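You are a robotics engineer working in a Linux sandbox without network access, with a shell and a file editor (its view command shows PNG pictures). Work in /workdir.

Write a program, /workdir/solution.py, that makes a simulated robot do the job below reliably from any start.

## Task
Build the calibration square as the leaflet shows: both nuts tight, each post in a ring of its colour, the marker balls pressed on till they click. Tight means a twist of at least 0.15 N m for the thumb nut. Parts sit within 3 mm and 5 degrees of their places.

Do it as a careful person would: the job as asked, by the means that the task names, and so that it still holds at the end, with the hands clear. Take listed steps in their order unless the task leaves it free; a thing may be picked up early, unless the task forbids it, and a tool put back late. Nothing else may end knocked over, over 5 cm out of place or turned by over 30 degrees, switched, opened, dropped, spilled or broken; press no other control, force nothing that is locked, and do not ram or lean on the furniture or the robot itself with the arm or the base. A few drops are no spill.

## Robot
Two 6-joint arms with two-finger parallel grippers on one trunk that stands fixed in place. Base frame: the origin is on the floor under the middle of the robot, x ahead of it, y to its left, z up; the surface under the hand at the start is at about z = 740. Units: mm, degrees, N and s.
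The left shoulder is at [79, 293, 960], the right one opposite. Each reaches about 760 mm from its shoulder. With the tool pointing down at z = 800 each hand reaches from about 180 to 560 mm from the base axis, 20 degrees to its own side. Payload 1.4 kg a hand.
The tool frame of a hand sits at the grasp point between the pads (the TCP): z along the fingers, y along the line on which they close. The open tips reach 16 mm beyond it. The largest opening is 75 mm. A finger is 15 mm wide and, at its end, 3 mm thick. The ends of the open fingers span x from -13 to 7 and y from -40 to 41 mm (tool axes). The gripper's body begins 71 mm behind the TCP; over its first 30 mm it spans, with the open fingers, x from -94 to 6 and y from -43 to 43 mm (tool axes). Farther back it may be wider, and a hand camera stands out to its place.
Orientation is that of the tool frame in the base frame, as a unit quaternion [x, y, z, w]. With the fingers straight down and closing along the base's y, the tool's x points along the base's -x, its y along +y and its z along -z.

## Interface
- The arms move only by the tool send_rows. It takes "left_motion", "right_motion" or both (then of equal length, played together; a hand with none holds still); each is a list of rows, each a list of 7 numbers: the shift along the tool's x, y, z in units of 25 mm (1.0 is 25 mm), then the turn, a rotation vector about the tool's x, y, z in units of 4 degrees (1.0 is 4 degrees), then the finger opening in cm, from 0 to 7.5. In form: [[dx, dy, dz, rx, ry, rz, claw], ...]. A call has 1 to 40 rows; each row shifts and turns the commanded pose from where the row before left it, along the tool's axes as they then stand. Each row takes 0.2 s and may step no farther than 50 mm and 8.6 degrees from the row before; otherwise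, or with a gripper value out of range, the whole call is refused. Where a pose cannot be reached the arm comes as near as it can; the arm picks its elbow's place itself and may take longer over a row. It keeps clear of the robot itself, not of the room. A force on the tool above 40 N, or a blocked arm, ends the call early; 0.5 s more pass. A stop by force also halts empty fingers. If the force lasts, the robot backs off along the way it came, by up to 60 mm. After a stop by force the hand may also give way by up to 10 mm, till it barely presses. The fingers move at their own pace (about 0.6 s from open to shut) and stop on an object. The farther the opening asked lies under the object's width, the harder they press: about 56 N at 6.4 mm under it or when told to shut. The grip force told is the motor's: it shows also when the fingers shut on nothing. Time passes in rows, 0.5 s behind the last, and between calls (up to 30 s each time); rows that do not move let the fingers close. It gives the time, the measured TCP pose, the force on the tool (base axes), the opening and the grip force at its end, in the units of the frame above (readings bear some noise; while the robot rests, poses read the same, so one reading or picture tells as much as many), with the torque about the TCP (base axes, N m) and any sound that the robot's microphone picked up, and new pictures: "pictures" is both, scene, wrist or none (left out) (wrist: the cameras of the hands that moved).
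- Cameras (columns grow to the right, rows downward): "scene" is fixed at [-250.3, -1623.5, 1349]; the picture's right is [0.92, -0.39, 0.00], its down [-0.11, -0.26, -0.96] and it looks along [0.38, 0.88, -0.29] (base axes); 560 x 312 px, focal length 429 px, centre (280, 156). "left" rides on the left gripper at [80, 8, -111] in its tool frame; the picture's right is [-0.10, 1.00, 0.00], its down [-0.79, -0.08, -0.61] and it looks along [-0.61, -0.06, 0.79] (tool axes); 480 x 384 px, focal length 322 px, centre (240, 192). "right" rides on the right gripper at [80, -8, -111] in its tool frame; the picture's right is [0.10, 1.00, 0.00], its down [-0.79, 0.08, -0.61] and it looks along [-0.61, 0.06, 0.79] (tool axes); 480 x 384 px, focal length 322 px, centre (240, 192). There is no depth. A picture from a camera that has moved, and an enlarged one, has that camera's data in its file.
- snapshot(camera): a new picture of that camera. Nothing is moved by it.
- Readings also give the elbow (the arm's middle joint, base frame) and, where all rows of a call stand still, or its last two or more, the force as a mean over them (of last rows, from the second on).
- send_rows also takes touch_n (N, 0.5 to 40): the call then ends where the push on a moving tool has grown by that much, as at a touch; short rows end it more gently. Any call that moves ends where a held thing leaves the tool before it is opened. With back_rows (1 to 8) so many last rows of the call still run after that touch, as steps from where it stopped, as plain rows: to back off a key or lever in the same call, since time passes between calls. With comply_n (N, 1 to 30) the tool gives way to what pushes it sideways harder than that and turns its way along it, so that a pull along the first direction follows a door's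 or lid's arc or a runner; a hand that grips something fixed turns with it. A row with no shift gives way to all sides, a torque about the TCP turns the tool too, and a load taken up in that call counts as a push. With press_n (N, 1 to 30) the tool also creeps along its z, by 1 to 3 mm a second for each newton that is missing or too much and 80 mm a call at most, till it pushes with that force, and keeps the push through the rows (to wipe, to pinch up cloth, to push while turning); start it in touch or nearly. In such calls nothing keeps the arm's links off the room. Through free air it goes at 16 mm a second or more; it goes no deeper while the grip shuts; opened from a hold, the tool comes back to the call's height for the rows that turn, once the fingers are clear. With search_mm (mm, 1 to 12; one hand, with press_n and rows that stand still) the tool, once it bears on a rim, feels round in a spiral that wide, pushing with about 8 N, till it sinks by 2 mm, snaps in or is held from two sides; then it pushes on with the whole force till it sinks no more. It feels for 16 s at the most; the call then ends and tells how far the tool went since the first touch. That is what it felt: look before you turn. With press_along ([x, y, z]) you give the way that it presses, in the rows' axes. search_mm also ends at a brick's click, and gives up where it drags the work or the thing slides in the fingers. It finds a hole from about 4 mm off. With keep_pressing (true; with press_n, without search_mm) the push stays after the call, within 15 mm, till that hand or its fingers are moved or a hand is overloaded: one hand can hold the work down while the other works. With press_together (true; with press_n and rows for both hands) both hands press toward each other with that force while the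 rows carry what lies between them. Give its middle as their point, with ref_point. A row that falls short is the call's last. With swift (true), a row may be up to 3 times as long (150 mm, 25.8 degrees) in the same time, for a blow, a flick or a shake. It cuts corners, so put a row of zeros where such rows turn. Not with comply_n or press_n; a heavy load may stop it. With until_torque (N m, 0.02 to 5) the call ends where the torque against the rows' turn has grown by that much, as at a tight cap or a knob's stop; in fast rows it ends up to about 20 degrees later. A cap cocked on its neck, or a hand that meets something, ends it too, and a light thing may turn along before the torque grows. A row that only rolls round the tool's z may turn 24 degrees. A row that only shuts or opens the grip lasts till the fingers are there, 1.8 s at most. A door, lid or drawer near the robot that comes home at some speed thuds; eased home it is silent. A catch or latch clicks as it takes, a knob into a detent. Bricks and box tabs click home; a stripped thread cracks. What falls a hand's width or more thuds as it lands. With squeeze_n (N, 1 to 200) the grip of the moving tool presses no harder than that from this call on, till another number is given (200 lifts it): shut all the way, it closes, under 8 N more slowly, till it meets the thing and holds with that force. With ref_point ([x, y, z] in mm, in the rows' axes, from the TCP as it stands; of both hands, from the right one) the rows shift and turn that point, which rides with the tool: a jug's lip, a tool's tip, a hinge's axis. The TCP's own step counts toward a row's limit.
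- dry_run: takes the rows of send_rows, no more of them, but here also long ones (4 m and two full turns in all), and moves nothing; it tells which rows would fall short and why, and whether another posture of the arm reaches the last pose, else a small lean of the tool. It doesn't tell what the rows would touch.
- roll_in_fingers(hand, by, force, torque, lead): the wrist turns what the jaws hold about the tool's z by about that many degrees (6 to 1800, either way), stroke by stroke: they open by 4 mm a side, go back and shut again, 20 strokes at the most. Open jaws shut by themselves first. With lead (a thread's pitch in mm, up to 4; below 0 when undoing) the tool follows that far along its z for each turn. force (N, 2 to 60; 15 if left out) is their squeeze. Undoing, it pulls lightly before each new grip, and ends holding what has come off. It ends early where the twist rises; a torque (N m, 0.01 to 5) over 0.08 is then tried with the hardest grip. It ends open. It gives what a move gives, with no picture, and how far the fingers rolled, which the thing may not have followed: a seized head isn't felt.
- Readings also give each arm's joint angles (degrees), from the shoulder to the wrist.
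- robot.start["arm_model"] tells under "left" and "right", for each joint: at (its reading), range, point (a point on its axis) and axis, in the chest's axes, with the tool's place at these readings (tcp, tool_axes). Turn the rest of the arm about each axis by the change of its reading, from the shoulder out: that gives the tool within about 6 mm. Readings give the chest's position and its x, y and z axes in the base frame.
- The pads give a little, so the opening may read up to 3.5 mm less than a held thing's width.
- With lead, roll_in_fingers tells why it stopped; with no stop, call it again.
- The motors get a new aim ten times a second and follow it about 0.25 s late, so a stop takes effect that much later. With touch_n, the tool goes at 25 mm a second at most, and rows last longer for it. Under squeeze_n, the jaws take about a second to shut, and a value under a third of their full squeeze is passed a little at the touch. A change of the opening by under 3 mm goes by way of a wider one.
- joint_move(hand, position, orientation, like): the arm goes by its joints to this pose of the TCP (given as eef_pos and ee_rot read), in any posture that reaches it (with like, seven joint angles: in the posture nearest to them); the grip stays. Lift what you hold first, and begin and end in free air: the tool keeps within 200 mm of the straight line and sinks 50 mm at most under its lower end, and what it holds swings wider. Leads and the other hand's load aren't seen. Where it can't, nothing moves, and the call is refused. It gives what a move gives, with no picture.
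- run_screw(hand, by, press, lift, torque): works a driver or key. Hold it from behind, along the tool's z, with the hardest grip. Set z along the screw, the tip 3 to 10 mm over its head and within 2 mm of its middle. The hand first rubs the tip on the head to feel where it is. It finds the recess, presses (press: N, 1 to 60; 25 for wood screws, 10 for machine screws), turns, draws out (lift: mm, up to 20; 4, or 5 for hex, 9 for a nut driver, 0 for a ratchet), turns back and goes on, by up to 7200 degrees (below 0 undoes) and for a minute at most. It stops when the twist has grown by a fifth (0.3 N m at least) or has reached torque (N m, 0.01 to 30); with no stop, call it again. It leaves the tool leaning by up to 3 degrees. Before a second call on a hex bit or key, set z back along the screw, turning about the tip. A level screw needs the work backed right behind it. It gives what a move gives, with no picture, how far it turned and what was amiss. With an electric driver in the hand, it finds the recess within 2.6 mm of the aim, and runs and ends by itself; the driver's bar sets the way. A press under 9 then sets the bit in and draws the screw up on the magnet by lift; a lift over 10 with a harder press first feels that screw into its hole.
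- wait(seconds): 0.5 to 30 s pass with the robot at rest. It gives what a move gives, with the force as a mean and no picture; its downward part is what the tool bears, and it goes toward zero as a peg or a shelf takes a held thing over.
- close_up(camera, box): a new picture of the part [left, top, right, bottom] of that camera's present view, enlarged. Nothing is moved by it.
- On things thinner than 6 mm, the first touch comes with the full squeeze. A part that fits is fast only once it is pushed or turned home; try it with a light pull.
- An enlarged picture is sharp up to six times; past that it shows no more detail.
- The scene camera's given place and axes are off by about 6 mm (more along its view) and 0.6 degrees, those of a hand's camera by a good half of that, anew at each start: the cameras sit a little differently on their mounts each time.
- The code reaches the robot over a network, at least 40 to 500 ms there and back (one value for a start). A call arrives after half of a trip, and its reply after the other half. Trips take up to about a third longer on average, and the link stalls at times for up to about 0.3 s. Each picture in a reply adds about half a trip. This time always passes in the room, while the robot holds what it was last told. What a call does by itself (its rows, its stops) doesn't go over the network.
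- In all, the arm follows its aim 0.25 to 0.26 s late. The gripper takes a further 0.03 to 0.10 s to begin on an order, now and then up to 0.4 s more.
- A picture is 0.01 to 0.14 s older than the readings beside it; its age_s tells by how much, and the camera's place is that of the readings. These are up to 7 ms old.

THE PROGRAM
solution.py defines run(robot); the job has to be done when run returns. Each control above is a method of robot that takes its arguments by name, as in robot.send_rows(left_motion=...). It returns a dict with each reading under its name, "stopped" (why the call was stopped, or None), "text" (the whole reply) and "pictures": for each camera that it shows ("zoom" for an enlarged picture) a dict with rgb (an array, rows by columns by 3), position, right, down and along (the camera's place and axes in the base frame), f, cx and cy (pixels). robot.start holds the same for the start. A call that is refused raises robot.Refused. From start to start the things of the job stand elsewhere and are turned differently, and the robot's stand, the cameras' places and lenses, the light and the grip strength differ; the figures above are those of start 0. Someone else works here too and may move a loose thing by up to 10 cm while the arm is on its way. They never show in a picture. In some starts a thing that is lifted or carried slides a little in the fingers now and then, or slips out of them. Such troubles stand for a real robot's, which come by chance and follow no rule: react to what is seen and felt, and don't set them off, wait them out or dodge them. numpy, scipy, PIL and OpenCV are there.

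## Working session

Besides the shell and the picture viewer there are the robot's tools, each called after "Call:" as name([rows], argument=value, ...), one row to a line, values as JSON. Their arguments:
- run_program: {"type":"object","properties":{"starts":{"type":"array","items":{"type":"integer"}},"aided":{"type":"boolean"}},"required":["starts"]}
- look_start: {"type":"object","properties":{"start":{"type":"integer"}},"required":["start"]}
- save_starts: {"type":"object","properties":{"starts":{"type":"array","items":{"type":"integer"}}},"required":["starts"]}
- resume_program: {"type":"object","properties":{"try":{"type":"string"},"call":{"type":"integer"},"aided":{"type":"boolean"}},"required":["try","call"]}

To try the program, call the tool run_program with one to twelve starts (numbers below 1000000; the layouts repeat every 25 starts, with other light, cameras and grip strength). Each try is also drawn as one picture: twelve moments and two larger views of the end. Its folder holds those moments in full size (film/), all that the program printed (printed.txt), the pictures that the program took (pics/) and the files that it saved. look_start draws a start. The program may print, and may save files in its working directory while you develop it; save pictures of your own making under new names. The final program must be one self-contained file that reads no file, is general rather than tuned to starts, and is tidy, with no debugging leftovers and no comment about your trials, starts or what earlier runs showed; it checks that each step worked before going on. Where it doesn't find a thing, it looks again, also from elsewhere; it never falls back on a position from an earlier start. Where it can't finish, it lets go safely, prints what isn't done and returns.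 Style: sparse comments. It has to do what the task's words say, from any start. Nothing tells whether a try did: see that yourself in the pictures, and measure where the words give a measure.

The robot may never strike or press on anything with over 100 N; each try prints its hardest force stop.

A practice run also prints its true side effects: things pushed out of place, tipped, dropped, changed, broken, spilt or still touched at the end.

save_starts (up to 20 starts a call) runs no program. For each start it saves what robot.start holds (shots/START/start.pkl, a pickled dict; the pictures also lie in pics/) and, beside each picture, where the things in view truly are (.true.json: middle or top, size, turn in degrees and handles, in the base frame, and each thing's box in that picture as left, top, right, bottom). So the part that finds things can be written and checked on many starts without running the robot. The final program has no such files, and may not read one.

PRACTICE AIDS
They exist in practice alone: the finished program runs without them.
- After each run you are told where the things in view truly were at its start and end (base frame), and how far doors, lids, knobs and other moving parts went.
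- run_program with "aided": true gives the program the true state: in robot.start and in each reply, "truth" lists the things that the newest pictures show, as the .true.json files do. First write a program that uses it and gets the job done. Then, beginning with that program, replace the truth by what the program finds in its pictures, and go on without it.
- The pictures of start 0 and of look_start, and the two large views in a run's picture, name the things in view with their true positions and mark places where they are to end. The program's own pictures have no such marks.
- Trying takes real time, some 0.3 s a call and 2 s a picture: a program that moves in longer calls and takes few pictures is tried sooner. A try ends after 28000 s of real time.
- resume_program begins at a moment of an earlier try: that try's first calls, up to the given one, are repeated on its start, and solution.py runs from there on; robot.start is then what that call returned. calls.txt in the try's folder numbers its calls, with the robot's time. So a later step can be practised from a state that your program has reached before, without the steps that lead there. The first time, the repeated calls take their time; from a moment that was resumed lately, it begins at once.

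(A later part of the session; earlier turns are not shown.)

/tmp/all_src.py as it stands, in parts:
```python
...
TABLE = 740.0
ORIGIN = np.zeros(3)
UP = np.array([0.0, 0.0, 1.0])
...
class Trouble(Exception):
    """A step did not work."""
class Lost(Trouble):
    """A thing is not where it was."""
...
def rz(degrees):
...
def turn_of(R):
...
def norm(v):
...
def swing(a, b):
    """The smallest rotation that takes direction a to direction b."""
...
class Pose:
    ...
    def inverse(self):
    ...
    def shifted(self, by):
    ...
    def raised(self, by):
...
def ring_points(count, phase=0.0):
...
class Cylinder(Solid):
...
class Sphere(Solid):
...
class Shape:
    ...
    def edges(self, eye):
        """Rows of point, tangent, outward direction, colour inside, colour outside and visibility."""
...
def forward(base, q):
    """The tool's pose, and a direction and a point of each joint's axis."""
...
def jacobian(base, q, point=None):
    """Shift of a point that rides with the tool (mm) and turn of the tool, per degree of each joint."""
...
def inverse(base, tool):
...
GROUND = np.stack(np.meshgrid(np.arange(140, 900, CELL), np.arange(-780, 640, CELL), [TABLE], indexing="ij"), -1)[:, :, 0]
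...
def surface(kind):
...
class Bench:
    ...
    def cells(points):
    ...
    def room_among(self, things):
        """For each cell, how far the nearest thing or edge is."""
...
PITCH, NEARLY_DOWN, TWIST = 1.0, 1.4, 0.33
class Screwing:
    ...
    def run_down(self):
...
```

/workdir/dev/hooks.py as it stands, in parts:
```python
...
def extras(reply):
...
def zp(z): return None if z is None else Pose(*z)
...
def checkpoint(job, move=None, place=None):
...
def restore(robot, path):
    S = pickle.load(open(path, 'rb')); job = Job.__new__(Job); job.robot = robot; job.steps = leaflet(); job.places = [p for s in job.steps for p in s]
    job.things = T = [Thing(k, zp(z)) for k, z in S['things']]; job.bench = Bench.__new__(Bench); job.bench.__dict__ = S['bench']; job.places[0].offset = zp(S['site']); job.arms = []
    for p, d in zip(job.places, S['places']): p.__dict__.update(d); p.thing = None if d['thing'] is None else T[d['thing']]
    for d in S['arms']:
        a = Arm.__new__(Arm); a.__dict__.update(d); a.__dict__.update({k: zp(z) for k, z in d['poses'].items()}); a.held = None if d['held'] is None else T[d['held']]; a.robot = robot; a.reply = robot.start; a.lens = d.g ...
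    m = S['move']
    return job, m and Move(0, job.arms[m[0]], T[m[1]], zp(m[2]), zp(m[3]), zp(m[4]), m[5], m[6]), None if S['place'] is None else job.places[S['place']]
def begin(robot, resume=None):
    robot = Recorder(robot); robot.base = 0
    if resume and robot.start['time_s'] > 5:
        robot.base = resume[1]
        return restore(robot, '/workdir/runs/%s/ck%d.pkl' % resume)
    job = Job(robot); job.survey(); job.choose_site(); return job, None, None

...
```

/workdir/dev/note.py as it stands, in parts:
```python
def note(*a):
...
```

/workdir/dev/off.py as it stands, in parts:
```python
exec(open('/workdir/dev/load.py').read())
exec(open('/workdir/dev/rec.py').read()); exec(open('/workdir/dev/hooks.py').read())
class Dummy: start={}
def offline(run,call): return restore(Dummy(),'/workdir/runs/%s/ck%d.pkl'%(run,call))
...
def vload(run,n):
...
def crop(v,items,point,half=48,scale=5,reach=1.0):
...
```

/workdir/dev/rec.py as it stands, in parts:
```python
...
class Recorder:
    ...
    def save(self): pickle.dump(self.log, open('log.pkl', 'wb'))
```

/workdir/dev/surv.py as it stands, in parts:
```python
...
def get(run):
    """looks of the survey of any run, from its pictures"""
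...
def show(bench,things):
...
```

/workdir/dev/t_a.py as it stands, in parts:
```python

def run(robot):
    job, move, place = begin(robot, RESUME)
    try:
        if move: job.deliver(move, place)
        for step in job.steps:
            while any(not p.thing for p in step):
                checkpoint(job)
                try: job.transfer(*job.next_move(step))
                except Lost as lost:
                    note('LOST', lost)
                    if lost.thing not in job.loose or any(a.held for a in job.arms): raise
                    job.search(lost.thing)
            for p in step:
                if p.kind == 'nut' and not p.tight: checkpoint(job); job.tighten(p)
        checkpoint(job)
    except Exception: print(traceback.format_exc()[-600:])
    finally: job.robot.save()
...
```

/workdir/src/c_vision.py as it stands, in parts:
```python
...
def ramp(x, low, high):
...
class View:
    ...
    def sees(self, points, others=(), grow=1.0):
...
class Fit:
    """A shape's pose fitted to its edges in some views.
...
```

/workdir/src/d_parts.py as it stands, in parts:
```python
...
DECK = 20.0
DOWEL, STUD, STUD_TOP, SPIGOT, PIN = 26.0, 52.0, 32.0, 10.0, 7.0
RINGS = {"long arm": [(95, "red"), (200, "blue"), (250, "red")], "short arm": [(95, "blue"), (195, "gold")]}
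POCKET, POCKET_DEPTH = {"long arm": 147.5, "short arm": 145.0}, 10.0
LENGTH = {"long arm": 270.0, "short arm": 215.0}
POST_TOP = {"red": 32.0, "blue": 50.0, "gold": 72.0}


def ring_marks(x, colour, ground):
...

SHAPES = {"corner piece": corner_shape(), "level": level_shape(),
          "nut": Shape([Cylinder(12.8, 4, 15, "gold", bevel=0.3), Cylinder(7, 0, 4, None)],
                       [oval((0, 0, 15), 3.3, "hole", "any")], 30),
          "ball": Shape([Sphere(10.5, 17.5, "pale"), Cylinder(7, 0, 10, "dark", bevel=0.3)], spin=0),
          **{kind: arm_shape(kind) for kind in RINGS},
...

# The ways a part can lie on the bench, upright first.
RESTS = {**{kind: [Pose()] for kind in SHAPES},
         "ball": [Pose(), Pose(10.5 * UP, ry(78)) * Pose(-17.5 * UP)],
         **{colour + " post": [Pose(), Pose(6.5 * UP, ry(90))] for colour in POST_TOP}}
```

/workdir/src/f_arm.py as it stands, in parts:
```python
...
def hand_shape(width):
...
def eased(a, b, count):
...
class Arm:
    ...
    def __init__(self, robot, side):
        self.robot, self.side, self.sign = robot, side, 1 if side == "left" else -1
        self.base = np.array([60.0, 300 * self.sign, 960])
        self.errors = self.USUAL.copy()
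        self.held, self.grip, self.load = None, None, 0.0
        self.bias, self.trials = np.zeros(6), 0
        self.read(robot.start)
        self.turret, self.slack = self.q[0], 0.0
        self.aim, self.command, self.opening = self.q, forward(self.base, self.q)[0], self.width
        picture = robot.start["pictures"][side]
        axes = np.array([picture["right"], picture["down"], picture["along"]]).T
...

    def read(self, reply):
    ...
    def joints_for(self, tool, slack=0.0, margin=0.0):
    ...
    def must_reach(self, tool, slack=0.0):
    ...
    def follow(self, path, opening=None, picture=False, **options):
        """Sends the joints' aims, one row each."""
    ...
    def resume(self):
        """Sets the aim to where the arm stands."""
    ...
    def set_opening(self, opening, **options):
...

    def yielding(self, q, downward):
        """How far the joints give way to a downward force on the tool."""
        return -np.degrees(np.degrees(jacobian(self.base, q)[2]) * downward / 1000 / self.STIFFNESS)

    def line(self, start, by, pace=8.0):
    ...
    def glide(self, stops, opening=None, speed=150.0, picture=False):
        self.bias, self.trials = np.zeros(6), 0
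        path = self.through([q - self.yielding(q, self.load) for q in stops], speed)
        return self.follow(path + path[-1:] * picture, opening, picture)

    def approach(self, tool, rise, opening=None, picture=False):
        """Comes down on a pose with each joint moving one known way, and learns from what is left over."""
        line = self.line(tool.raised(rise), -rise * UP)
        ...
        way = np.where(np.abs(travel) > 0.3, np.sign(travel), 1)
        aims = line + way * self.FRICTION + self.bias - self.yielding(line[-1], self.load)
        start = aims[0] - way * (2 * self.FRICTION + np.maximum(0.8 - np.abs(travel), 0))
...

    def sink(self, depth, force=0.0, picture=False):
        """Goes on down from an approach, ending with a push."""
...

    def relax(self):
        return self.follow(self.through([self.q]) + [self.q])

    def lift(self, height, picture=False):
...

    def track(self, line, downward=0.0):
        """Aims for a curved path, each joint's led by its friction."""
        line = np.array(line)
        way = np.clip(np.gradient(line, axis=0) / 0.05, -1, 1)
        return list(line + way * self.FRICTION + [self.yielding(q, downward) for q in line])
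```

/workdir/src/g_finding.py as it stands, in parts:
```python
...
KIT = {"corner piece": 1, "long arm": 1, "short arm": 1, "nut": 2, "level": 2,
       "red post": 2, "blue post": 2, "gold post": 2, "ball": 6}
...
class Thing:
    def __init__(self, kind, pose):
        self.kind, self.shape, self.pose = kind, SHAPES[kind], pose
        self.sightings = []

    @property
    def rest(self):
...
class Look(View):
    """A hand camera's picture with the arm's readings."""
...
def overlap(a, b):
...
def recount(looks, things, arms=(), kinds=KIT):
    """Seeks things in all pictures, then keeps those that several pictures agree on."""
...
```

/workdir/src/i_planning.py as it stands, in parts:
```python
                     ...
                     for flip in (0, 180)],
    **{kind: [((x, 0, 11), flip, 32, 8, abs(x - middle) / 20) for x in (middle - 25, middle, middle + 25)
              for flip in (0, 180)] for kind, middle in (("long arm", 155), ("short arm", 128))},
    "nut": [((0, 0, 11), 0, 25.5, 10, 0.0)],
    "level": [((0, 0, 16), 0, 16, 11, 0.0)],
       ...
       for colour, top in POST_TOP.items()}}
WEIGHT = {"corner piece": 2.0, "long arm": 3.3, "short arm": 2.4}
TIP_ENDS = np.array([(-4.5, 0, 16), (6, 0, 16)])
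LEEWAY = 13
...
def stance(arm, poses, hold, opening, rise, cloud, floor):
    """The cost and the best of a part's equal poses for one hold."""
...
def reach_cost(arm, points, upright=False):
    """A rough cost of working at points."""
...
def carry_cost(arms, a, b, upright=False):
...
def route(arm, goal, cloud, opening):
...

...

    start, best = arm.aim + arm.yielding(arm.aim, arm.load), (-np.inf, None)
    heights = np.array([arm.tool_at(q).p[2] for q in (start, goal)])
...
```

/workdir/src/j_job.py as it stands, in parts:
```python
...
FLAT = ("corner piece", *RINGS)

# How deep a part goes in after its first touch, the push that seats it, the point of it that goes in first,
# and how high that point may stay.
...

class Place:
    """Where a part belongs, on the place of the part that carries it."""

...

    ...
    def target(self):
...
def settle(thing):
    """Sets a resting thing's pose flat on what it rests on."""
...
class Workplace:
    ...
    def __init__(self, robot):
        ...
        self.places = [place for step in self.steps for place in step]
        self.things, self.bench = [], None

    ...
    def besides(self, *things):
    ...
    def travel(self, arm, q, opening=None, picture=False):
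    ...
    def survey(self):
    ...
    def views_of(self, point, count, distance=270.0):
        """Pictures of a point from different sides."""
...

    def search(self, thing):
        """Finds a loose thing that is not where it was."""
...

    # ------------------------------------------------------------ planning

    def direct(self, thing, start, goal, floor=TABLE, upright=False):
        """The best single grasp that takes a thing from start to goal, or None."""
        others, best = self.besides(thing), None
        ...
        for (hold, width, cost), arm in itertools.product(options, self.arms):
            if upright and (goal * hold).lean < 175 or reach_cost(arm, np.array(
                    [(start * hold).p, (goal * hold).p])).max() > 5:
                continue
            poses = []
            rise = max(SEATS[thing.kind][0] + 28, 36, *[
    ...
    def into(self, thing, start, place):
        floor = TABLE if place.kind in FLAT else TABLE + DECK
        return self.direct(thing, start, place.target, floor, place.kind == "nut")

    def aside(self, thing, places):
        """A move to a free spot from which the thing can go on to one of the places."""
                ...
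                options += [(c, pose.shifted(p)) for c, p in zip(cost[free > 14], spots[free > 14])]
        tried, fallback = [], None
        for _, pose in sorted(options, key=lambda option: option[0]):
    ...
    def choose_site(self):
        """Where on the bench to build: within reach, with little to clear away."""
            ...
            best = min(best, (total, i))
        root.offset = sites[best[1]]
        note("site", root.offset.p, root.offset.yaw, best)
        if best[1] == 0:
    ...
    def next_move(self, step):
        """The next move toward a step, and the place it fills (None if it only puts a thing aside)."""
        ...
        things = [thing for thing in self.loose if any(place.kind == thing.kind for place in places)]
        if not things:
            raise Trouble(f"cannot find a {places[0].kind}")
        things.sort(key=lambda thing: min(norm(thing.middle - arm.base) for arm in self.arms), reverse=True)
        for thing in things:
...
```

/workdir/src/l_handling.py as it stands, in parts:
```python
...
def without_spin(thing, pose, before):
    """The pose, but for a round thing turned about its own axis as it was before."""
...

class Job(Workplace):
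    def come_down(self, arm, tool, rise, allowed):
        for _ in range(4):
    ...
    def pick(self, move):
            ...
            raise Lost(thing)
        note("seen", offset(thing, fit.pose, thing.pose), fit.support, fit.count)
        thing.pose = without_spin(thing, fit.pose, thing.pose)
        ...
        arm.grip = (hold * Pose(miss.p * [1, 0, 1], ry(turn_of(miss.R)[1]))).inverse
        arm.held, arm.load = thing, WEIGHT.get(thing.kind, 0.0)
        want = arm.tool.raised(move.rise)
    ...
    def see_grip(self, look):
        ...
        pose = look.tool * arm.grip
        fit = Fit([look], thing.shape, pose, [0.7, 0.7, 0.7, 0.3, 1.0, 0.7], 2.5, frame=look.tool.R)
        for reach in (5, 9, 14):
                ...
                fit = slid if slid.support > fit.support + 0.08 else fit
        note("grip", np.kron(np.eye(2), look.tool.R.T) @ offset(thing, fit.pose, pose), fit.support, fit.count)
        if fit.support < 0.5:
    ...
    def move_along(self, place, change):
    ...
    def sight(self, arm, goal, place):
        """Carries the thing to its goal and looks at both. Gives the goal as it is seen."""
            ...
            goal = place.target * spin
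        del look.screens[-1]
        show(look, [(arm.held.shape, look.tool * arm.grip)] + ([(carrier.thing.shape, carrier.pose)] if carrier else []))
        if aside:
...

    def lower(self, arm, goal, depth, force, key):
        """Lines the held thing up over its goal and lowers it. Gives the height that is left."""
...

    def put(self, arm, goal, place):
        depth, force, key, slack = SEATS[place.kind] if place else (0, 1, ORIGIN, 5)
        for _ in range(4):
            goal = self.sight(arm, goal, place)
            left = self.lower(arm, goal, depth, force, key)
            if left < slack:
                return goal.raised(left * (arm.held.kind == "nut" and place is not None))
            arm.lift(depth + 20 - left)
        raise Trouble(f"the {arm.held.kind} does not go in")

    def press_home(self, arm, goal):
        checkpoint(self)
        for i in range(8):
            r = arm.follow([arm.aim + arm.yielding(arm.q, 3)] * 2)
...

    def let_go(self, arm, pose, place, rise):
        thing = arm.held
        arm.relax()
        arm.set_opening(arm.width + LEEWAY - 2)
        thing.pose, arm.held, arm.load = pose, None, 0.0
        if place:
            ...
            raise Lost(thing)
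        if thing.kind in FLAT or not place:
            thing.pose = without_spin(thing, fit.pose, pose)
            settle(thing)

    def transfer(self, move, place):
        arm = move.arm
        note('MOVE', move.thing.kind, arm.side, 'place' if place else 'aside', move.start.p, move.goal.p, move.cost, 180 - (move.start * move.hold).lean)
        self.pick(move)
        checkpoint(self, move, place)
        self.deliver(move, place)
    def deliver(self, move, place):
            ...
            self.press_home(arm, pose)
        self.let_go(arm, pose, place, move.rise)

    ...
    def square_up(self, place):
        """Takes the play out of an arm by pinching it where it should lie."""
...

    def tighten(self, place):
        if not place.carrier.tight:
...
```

View /workdir/pics/m0.png

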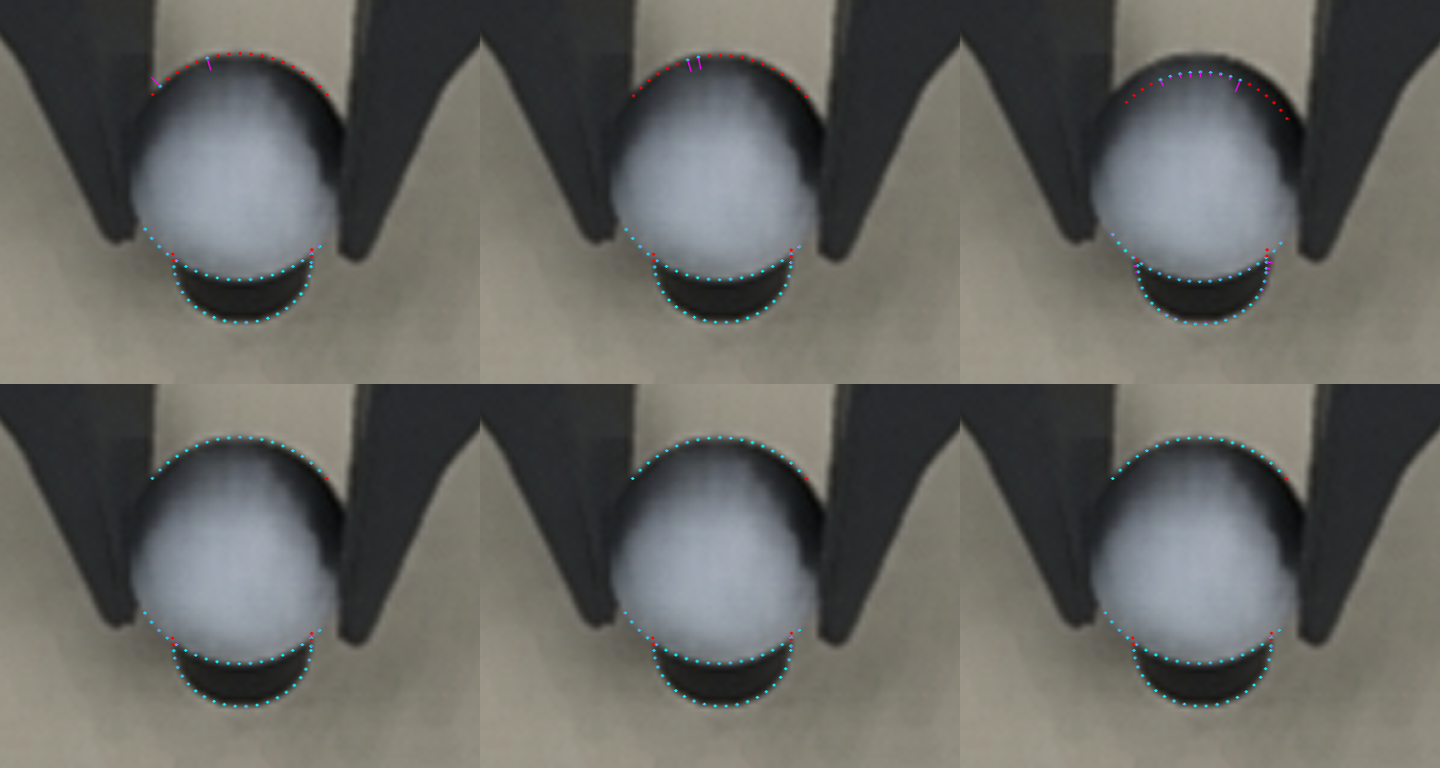

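```bash
cd /workdir
mkdir -p bak && cp -r src bak/src_1340 && python - <<'E'
import re
def sub(f,a,b,n=1):
    s=open(f).read(); assert a in s,(f,a); open(f,'w').write(s.replace(a,b) if n==0 else s.replace(a,b,n))
A='/workdir/src/f_arm.py'
sub(A,"self.held, self.grip, self.load = None, None, 0.0","self.held, self.grip = None, None")
sub(A,'''    def yielding(self, q, downward):
        """How far the joints give way to a downward force on the tool."""
        return -np.degrees(np.degrees(jacobian(self.base, q)[2]) * downward / 1000 / self.STIFFNESS)
''','''    def yielding(self, q, downward, point=ORIGIN):
        """How far the joints give way to a downward force on a point of the tool."""
        levers = np.degrees(jacobian(self.base, q, forward(self.base, q)[0](point))[2])
        return -np.degrees(levers * downward / 1000 / self.STIFFNESS)

    def sag(self, q):
        weight, centre = WEIGHT.get(self.held and self.held.kind, (0, None))
        return self.yielding(q, weight, self.grip(centre)) if weight else 0.0
''')
s=open(A).read()
s=s.replace("self.yielding(q, self.load)","self.sag(q)").replace("self.yielding(line[-1], self.load)","self.sag(line[-1])")
a=s.index("    def sink("); b=s.index("    def relax(")
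s=s[:a]+s[b:]
open(A,'w').write(s)
P='/workdir/src/i_planning.py'
sub(P,"arm.aim + arm.yielding(arm.aim, arm.load)","arm.aim + arm.sag(arm.aim)")
sub(P,'WEIGHT = {"corner piece": 2.0, "long arm": 3.3, "short arm": 2.4}\n','')
sub(P,'''    **{kind: [((x, 0, 11), flip, 32, 8, abs(x - middle) / 20) for x in (middle - 25, middle, middle + 25)
              for flip in (0, 180)] for kind, middle in (("long arm", 155), ("short arm", 128))},
''','''    **{kind: [((x, 0, 11), flip, 32, 8, (x - 100) / 70) for x in range(100, int(LENGTH[kind]), 27) for flip in (0, 180)]
       + [((x, 0, 15), flip, 32, 10, 2.0) for x in (30, 60) for flip in (0, 180)] for kind in RINGS},
''')
D='/workdir/src/d_parts.py'
sub(D,'''"gold": 72.0}
''','''"gold": 72.0}
WEIGHT = {"corner piece": (2.0, (15, 15, 7)), "long arm": (3.3, (155, 0, 10)), "short arm": (2.4, (126, 0, 10))}
''')
sub(D,'''SHAPES = {''','''def ball_shape(colour):
    return Shape([Sphere(10.5, 17.5, colour), Cylinder(7, 0, 10, "dark", bevel=0.3)], spin=0)


SHAPES = {''')
sub(D,'''"ball": Shape([Sphere(10.5, 17.5, "pale"), Cylinder(7, 0, 10, "dark", bevel=0.3)], spin=0),''','''"ball": ball_shape("pale"),''')
sub(D,'''
# The ways a part''','''SHADED = {**SHAPES, "ball": ball_shape("grey")}

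# The ways a part''')
G='/workdir/src/g_finding.py'
sub(G,"        self.sightings = []\n","        self.sightings, self.doubtful = [], False\n")
J='/workdir/src/j_job.py'
s=open(J).read()
a=s.index("# How deep a part goes in"); b=s.index("class Place:")
s=s[:a]+'''# How deep a part goes in after its first touch, the point of it that goes in first, and how high that may stay.
SEATS = {"corner piece": (0, ORIGIN, 8), **{kind: (STUD_TOP - 10, (STUD, 0, 10), 3) for kind in RINGS},
         "nut": (STUD_TOP - DECK, ORIGIN, 8), "level": (POCKET_DEPTH, ORIGIN, 4.5), "ball": (PIN, ORIGIN, 4.5),
         **{colour + " post": (SPIGOT, ORIGIN, 3) for colour in POST_TOP}}


'''+s[b:]
a=s.index("    def search(self, thing):"); b=s.index("    # ------------------------------------------------------------ planning")
s=s[:a]+'''    def seek(self, kind, near=None, ignored=None):
        """Finds a loose thing that is not on the list: around a point first, then all over the bench."""
        spots = [np.array([x, y, TABLE]) for y in range(-520, 500, 165) for x in (290, 520)]
        if near is not None:
            spots.sort(key=lambda spot: norm(spot - near))
        looks = []
        for point, count in [(near, 4)] * (near is not None) + [(spot, 2) for spot in spots]:
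            for look in self.views_of(np.r_[point[:2], TABLE + 10], count):
                looks.append(look)
                found = [new for new in recount(looks[-4:], [], kinds=[kind]) if len(new.sightings) > 1
                         and not any(overlap(known, new) for known in self.besides(ignored))]
                if found:
                    thing = min(found, key=lambda new: norm(new.middle - point))
                    thing.sightings = []
                    settle(thing)
                    note("found", kind, thing.pose.p, thing.pose.yaw, thing.pose.lean, len(looks))
                    return thing
        raise Trouble(f"cannot find a {kind}")

    def find_again(self, thing):
        try:
            self.things.append(self.seek(thing.kind, thing.middle, thing))
        finally:
            self.things.remove(thing)

    def notice(self, look, *ignored):
        """Doubts the loose things that should show in a picture and do not."""
        for thing in self.loose:
            ray = look.camera.p - thing.middle
            if thing not in ignored and norm(ray) < 380 and ray[2] > 0.5 * norm(ray):
                points, screens = thing.pose(surface(thing.kind)[::3]), self.screens(thing, look.arm.held)
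                if look.sees(points, screens, 3).mean() > (0.6 if thing.kind in RINGS else 0.95):
                    fit = Fit([look], thing.shape, thing.pose, [4, 4, 1, 0.3, 0.3, 3], 5, screens)
                    thing.doubtful = fit.support < 0.35
                    if thing.doubtful: note("doubt", thing.kind, thing.pose.p); show(look, [(thing.shape, thing.pose)])

'''+s[b:]
a=s.index("    def aside(self, thing, places):"); b=s.index("        tried, fallback = [], None")
s=s[:a]+'''    def free_spots(self, thing, turns):
        """For each turn of the thing, its pose about the origin, the spots where it fits and their costs."""
        ghosts = [Thing(place.kind, place.pose) for place in self.places if place.kind in FLAT]
        room = self.bench.room_among(self.besides(thing) + ghosts)
        spots = GROUND[::4, ::4].reshape(-1, 3)[room[::4, ::4].ravel() > 22]
        for R in turns:
            pose = Pose(-(R @ thing.shape.middle) * [1, 1, 0] - (thing.shape.corners @ R[2]).min() * UP, R)
            free = room[self.bench.cells(spots[:, None] + pose(surface(thing.kind)[::5]))].min(1)
            cost = ramp(-free, -50, -15) + ramp(-spots[:, 0], -290, -200) + norm(spots - thing.middle) / 2000
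            yield pose, spots[free > 14], cost[free > 14]

    def aside(self, thing, places):
        """A move to a free spot from which the thing can go on to one of the places."""
        kind, shape, options = thing.kind, thing.shape, []
        turns = [rz(yaw) @ rest.R for rest in RESTS[kind] if rest.lean < 10 or thing.pose.lean > 10
                 for yaw in (range(0, 360, 30) if shape.spin > 30 or rest.lean > 10 else [0])]
        for pose, spots, cost in self.free_spots(thing, turns):
            cost += carry_cost(self.arms, thing.middle, spots) + np.min(
                [carry_cost(self.arms, spots, place.target(shape.middle), kind == "nut") for place in places], 0)
            cost += 3 * ((pose.lean > 10) != (kind in ("blue post", "gold post")))
            options += [(c, pose.shifted(p)) for c, p in zip(cost, spots)]
'''+s[b:]
s=s.replace("""        if not things:
            raise Trouble(f"cannot find a {places[0].kind}")
""","")
s=s.replace("""            if upright and (goal * hold).lean < 175 or reach_cost(arm, np.array(
                    [(start * hold).p, (goal * hold).p])).max() > 5:
                continue
""","""            if not allowed(hold) or reach_cost(arm, np.array([(start * hold).p, (goal * hold).p])).max() > 5:
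                continue
""").replace("floor=TABLE, upright=False):\n        \"\"\"The best single","floor=TABLE, allowed=lambda hold: True):\n        \"\"\"The best single")
s=s.replace("""        floor = TABLE if place.kind in FLAT else TABLE + DECK
        return self.direct(thing, start, place.target, floor, place.kind == "nut")
""","""        def allowed(hold):
            if place.kind in RINGS:
                return 85 < hold.p[0] < 190 and hold.lean > 143
            return hold.lean > (175 if place.kind == "nut" else 0)
        return self.direct(thing, start, place.target, TABLE if place.kind in FLAT else TABLE + DECK, allowed)
""")
open(J,'w').write(s)

H='/workdir/src/l_handling.py'
s=open(H).read()
s=s.replace("arm.held, arm.load = thing, WEIGHT.get(thing.kind, 0.0)","arm.held = thing").replace("thing.pose, arm.held, arm.load = pose, None, 0.0","thing.pose, arm.held = pose, None")
s=s.replace("""        note("seen", offset""","""        self.notice(look, thing)
        note("seen", offset""")
a=s.index("        fit = Fit([look], thing.shape, pose, [0.7, 0.7"); b=s.index("        note(\"grip\"")
s=s[:a]+'''        fit = Fit([look], SHADED[thing.kind], pose, [0.7, 0.7, 0.7, 0.3, 1.0, 0.7], 2.5, frame=look.tool.R)
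        for reach in (5, 9, 14):
            if fit.support < 0.7:
                slid = Fit([look], SHADED[thing.kind], pose, [reach / 2, 0.7, reach / 2, 0.3, 2 * reach, 0.7], reach,
                           frame=look.tool.R)
                fit = slid if slid.support > fit.support + 0.15 else fit
'''+s[b:]
s=s.replace("""        del look.screens[-1]
""","""        self.notice(look, arm.held)
        del look.screens[-1]
""")
a=s.index("    def lower(self"); b=s.index("    def press_home")
s=s[:a]+'''    def put(self, arm, goal, place):
        """Brings the held thing down on its goal. Gives its pose there."""
        depth, key, slack = SEATS[place.kind] if place else (0, ORIGIN, 8)
        for _ in range(4):
            goal = self.sight(arm, goal, place)
            descent = Descent(arm, goal, key if depth else arm.grip.inverse.p)
            descent.line_up(depth + 3.5, 0.6 if depth else 2.5)
            if descent.feel_in(slack, (1.2, 2.0, 2.8) if depth else ()):
                return goal.shifted(descent.miss)
            arm.lift(depth + 20 - descent.miss[2])
        raise Trouble(f"the {arm.held.kind} does not go in")

'''+s[b:]
s=s.replace('''class Job(Workplace):
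''','''class Descent:
    """Lowers the held thing to its goal, watching one point of it."""

    STEP = 7.0

    def __init__(self, arm, goal, point):
        self.arm, self.goal, self.point, self.tool = arm, goal, point, goal * arm.grip.inverse

    @property
    def miss(self):
        return (self.arm.tool * self.arm.grip)(self.point) - self.goal(self.point)

    def joints(self, miss):
        return self.arm.must_reach(self.tool.shifted(miss), 1)

    def line_up(self, height, allowed):
        for trial in range(6):
            self.arm.approach(self.tool.raised(height), 12)
            if norm(self.miss[:2]) < allowed + 0.1 * trial:
                break
        note("  hover", trial, self.miss - height * UP)
        self.lead = self.arm.aim - self.joints(self.miss)

    def sink(self):
        """Goes down in short steps, so that the push stays light. Ends where the thing stops."""
        while True:
            height = self.miss[2]
            aims = eased(self.arm.aim, self.joints(self.miss - self.STEP * UP) + self.lead, 3)
            self.arm.follow(aims + aims[-1:])
            print(" %.1f" % self.miss[2], end="")
            if not -8 < self.miss[2] < height - 3:
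                return

    def circle(self, radius):
        arm, ring = self.arm, ring_points(12) * radius
        line = [self.joints(self.miss - self.STEP * UP + shift) for shift in (ORIGIN, ring[0] / 2, *ring, *ring[:2], ring[2] / 2, ORIGIN)]
        arm.follow([aim + arm.bias - arm.sag(aim) for aim in arm.track(line, creep=0.01)])
        note(" circled", radius, self.miss)

    def feel_in(self, slack, radii):
        self.sink()
        for radius in radii:
            if self.miss[2] > slack:
                self.circle(radius)
                self.sink()
        note("  sunk", self.miss, turn_of(self.arm.tool.R @ self.tool.R.T), self.arm.force, extras(self.arm.reply))
        return self.miss[2] <= slack


class Job(Workplace):
''')
s=s.replace("""        if thing.kind in FLAT or not place:
            thing.pose = without_spin(thing, fit.pose, pose)
            settle(thing)
""","""        thing.pose = without_spin(thing, fit.pose, pose)
        if thing.kind in FLAT or not place:
            settle(thing)
        else:
            self.move_along(self.places[0], Pose((thing.middle - place.target(thing.shape.middle)) * [0.7, 0.7, 0]))
            thing.pose = place.target
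        self.notice(look, thing)
""")
s=s.replace("""        arm.relax()
""","""        arm.relax()
        pose = Pose(pose.p * [1, 1, 0] + goal.p[2] * UP, pose.R)
""").replace("def let_go(self, arm, pose, place, rise):","def let_go(self, arm, pose, goal, place, rise):").replace("self.let_go(arm, pose, place, move.rise)","self.let_go(arm, pose, move.goal, place, move.rise)")
a=s.index("    def tighten(self, place):")
s=s[:a]+'''    def turn_nut(self, place):
        high = place.pose.p[2] - place.target.p[2] > NEARLY_DOWN + 0.5
        if not high:
            self.square_up(place.carrier)
        screwing = self.screwing(place, 10 if high else 22, self.arms)
        arm, yaw = screwing.arm, screwing.yaws[-1]
        self.travel(arm, arm.must_reach(screwing.tool(yaw).raised(35)), 40)
        look = Look(arm, arm.approach(screwing.tool(yaw).raised(22), 10, picture=True))
        fit = Fit([look], place.thing.shape, place.pose, [3, 3, 0.5, 0.2, 0.2, 1], 4)
        note("nut", fit.pose.p - place.pose.p, fit.support)
        if fit.support < 0.5:
            raise Lost(place.thing)
        place.thing.pose = Pose(fit.pose.p)
        self.come_down(arm, screwing.tool(yaw), 20, [1.5, 1.0, 1.5])
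        screwing.run_down() if high else screwing.tighten()
        place.tight = not high
        arm.lift(35)

    # ------------------------------------------------------------ setting things right

    def set_down(self, arm):
        """Puts the held thing on a free spot, as it sits in the fingers."""
        thing, cloud = arm.held, self.bench.cloud(self.besides(arm.held))
        thing.pose = arm.tool * arm.grip
        level = swing(thing.pose.R @ thing.rest.R[2], UP) @ thing.pose.R
        options = [(c + 2 * reach_cost(arm, p), pose.shifted(p)) for pose, spots, cost in self.free_spots(
            thing, [rz(yaw) @ level for yaw in range(0, 360, 30)]) for c, p in zip(cost, spots)]
        for _, pose in sorted(options, key=lambda option: option[0]):
            tool = pose * arm.grip.inverse
            if stance(arm, [pose], arm.grip.inverse, arm.width + LEEWAY, 40, cloud, TABLE - 20)[0] < 1:
                pose = pose.raised(max(0, TABLE + 1 - tool(hand_shape(round(arm.width)).corners)[:, 2].min()))
                self.travel(arm, arm.must_reach((pose * arm.grip.inverse).raised(25)))
                descent = Descent(arm, pose, arm.grip.inverse.p)
                descent.line_up(12, 3)
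                descent.sink()
                return self.let_go(arm, pose, pose, None, 40)
        raise Trouble(f"no room to put the {thing.kind} down")

    def withdraw(self, arm):
        """Frees the hand after a step that went wrong."""
        arm.resume()
        if arm.held:
            arm.held.pose = arm.tool * arm.grip
            if arm.width < 6:
                arm.held.doubtful, arm.held = True, None
        if arm.tool.p[2] < TABLE + 130:
            if not arm.held and arm.opening == 0 and arm.width > 3:
                arm.set_opening(arm.width + LEEWAY)
            if arm.joints_for(arm.tool.raised(30)) is not None:
                arm.lift(30)
        if arm.held:
            self.set_down(arm)

    def inspect(self, places):
        """Looks whether parts of the square sit in their places, and takes the others off the list."""
        raise Trouble("no inspection yet")

    def advance(self):
        """Does the next thing. False once nothing is left to do."""
        for thing in self.things:
            if thing.doubtful:
                self.find_again(thing) if thing in self.loose else self.inspect(self.places)
                return True
        for kind, count in KIT.items():
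            if sum(thing.kind == kind for thing in self.things) < count:
                self.things.append(self.seek(kind))
                return True
        if self.site is None:
            self.choose_site()
        checkpoint(self)
        for step in self.steps:
            loose_nuts = [place for place in step if place.kind == "nut" and not place.tight]
            if not all(place.thing for place in step):
                self.transfer(*self.next_move(step))
            elif loose_nuts:
                self.turn_nut(max(loose_nuts, key=lambda place: place.pose.p[2] > TABLE + DECK + NEARLY_DOWN + 0.5))
            else:
                continue
            return True
        return False

    def build(self, first=None):
        troubled = False
        for _ in range(6):
            try:
                for arm in self.arms * troubled:
                    self.withdraw(arm)
                if first:
                    args, first = first, None
                    self.deliver(*args)
                while self.advance():
                    pass
                return
            except (Trouble, self.robot.Refused) as trouble:
                print("TROUBLE:", trouble)
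                troubled = True
                if isinstance(trouble, Lost):
                    trouble.thing.doubtful = True
'''
open(H,'w').write(s)
sub(A,'''    def track(self, line, downward=0.0):''','''    def track(self, line, downward=0.0, creep=0.05):''')
sub(A,"axis=0) / 0.05,","axis=0) / creep,")
sub(J,"self.things, self.bench = [], None","self.things, self.bench, self.site = [], None, None")
sub(J,"        root.offset = sites[best[1]]\n","        root.offset = self.site = sites[best[1]]\n")
K='/workdir/dev/hooks.py'
sub(K,"job.places[0].offset = zp(S['site']);","job.site = job.places[0].offset = zp(S['site']);")
sub(K,"job = Job(robot); job.survey(); job.choose_site(); return job, None, None","return Job(robot), None, None")
open('/workdir/dev/t_a.py','w').write('''
def run(robot):
    job, move, place = begin(robot, RESUME)
    try:
        if not job.bench: job.survey()
        job.build(move and (move, place))
        checkpoint(job)
    except Exception: print(traceback.format_exc()[-600:])
    finally: job.robot.save()
RESUME = None
''')
E
python dev/build.py rec note hooks t_a; cat dev/plan1.py
```

```text
2098 lines
from replay import *
def job_for(st):
    class R: start=pickle.load(open(f'/workdir/shots/{st}/start.pkl','rb'))
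    job=Job(R);E,T,B=pickle.load(open(f'/workdir/dev/cache_{st}.pkl','rb'))
    for a,e in zip(job.arms,E): a.errors=e;a.aim=job.parking(a)
    job.things=[Thing(k,Pose(p,r)) for k,p,r in T]
    for t in job.things: settle(t)
    job.bench=Bench.__new__(Bench);job.bench.__dict__=B
    return job
def lift_of(arm,stops): return round(max(arm.tool_at(q).p[2] for q in stops))
if __name__=='__main__':
  for st in map(int,sys.argv[1:]):
    job=job_for(st);t0=time.time();job.choose_site();print(st,'site %.1fs'%(time.time()-t0));n=0;out=[]
    try:
      for step in job.steps:
        while any(not p.thing for p in step):
            n+=1
            if n>32: raise Trouble('loop')
            m,place=job.next_move(step);arm=m.arm;a=m.start*m.hold;b=m.goal*m.hold
            q=arm.must_reach(a.raised(m.rise));s1=route(arm,q,job.bench.cloud(job.things),m.width+12);arm.aim=q;arm.held,arm.grip=m.thing,m.hold.inverse
            q=arm.must_reach(b.raised(m.rise));s2=route(arm,q,job.bench.cloud(job.besides(m.thing)),m.width);arm.aim=q;arm.held=None
            m.thing.pose=m.goal
            if place: place.thing=m.thing
            out.append('%s%s:%s t%d c%.1f'%('' if place else '*',m.thing.kind.replace(' ','')[:5],arm.side[0],180-a.lean+.5,m.cost))
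    except Trouble as e: out.append(repr(e))
    print(' | '.join(out),'%.0fs'%(time.time()-t0))
```

```bash
cd /workdir; ls; wc -l src/*.py; cat dev/t_a.py
```

```text
bak
dev
pics
runs
shots
solution.py
src
start0
  133 src/a_geometry.py
  151 src/b_shapes.py
  169 src/c_vision.py
   64 src/d_parts.py
   54 src/e_kinematics.py
  191 src/f_arm.py
  248 src/g_finding.py
   98 src/h_bench.py
  139 src/i_planning.py
  306 src/j_job.py
   91 src/k_nuts.py
  368 src/l_handling.py
 2012 total

def run(robot):
    job, move, place = begin(robot, RESUME)
    try:
        if not job.bench: job.survey()
        job.build(move and (move, place))
        checkpoint(job)
    except Exception: print(traceback.format_exc()[-600:])
    finally: job.robot.save()
RESUME = None
```

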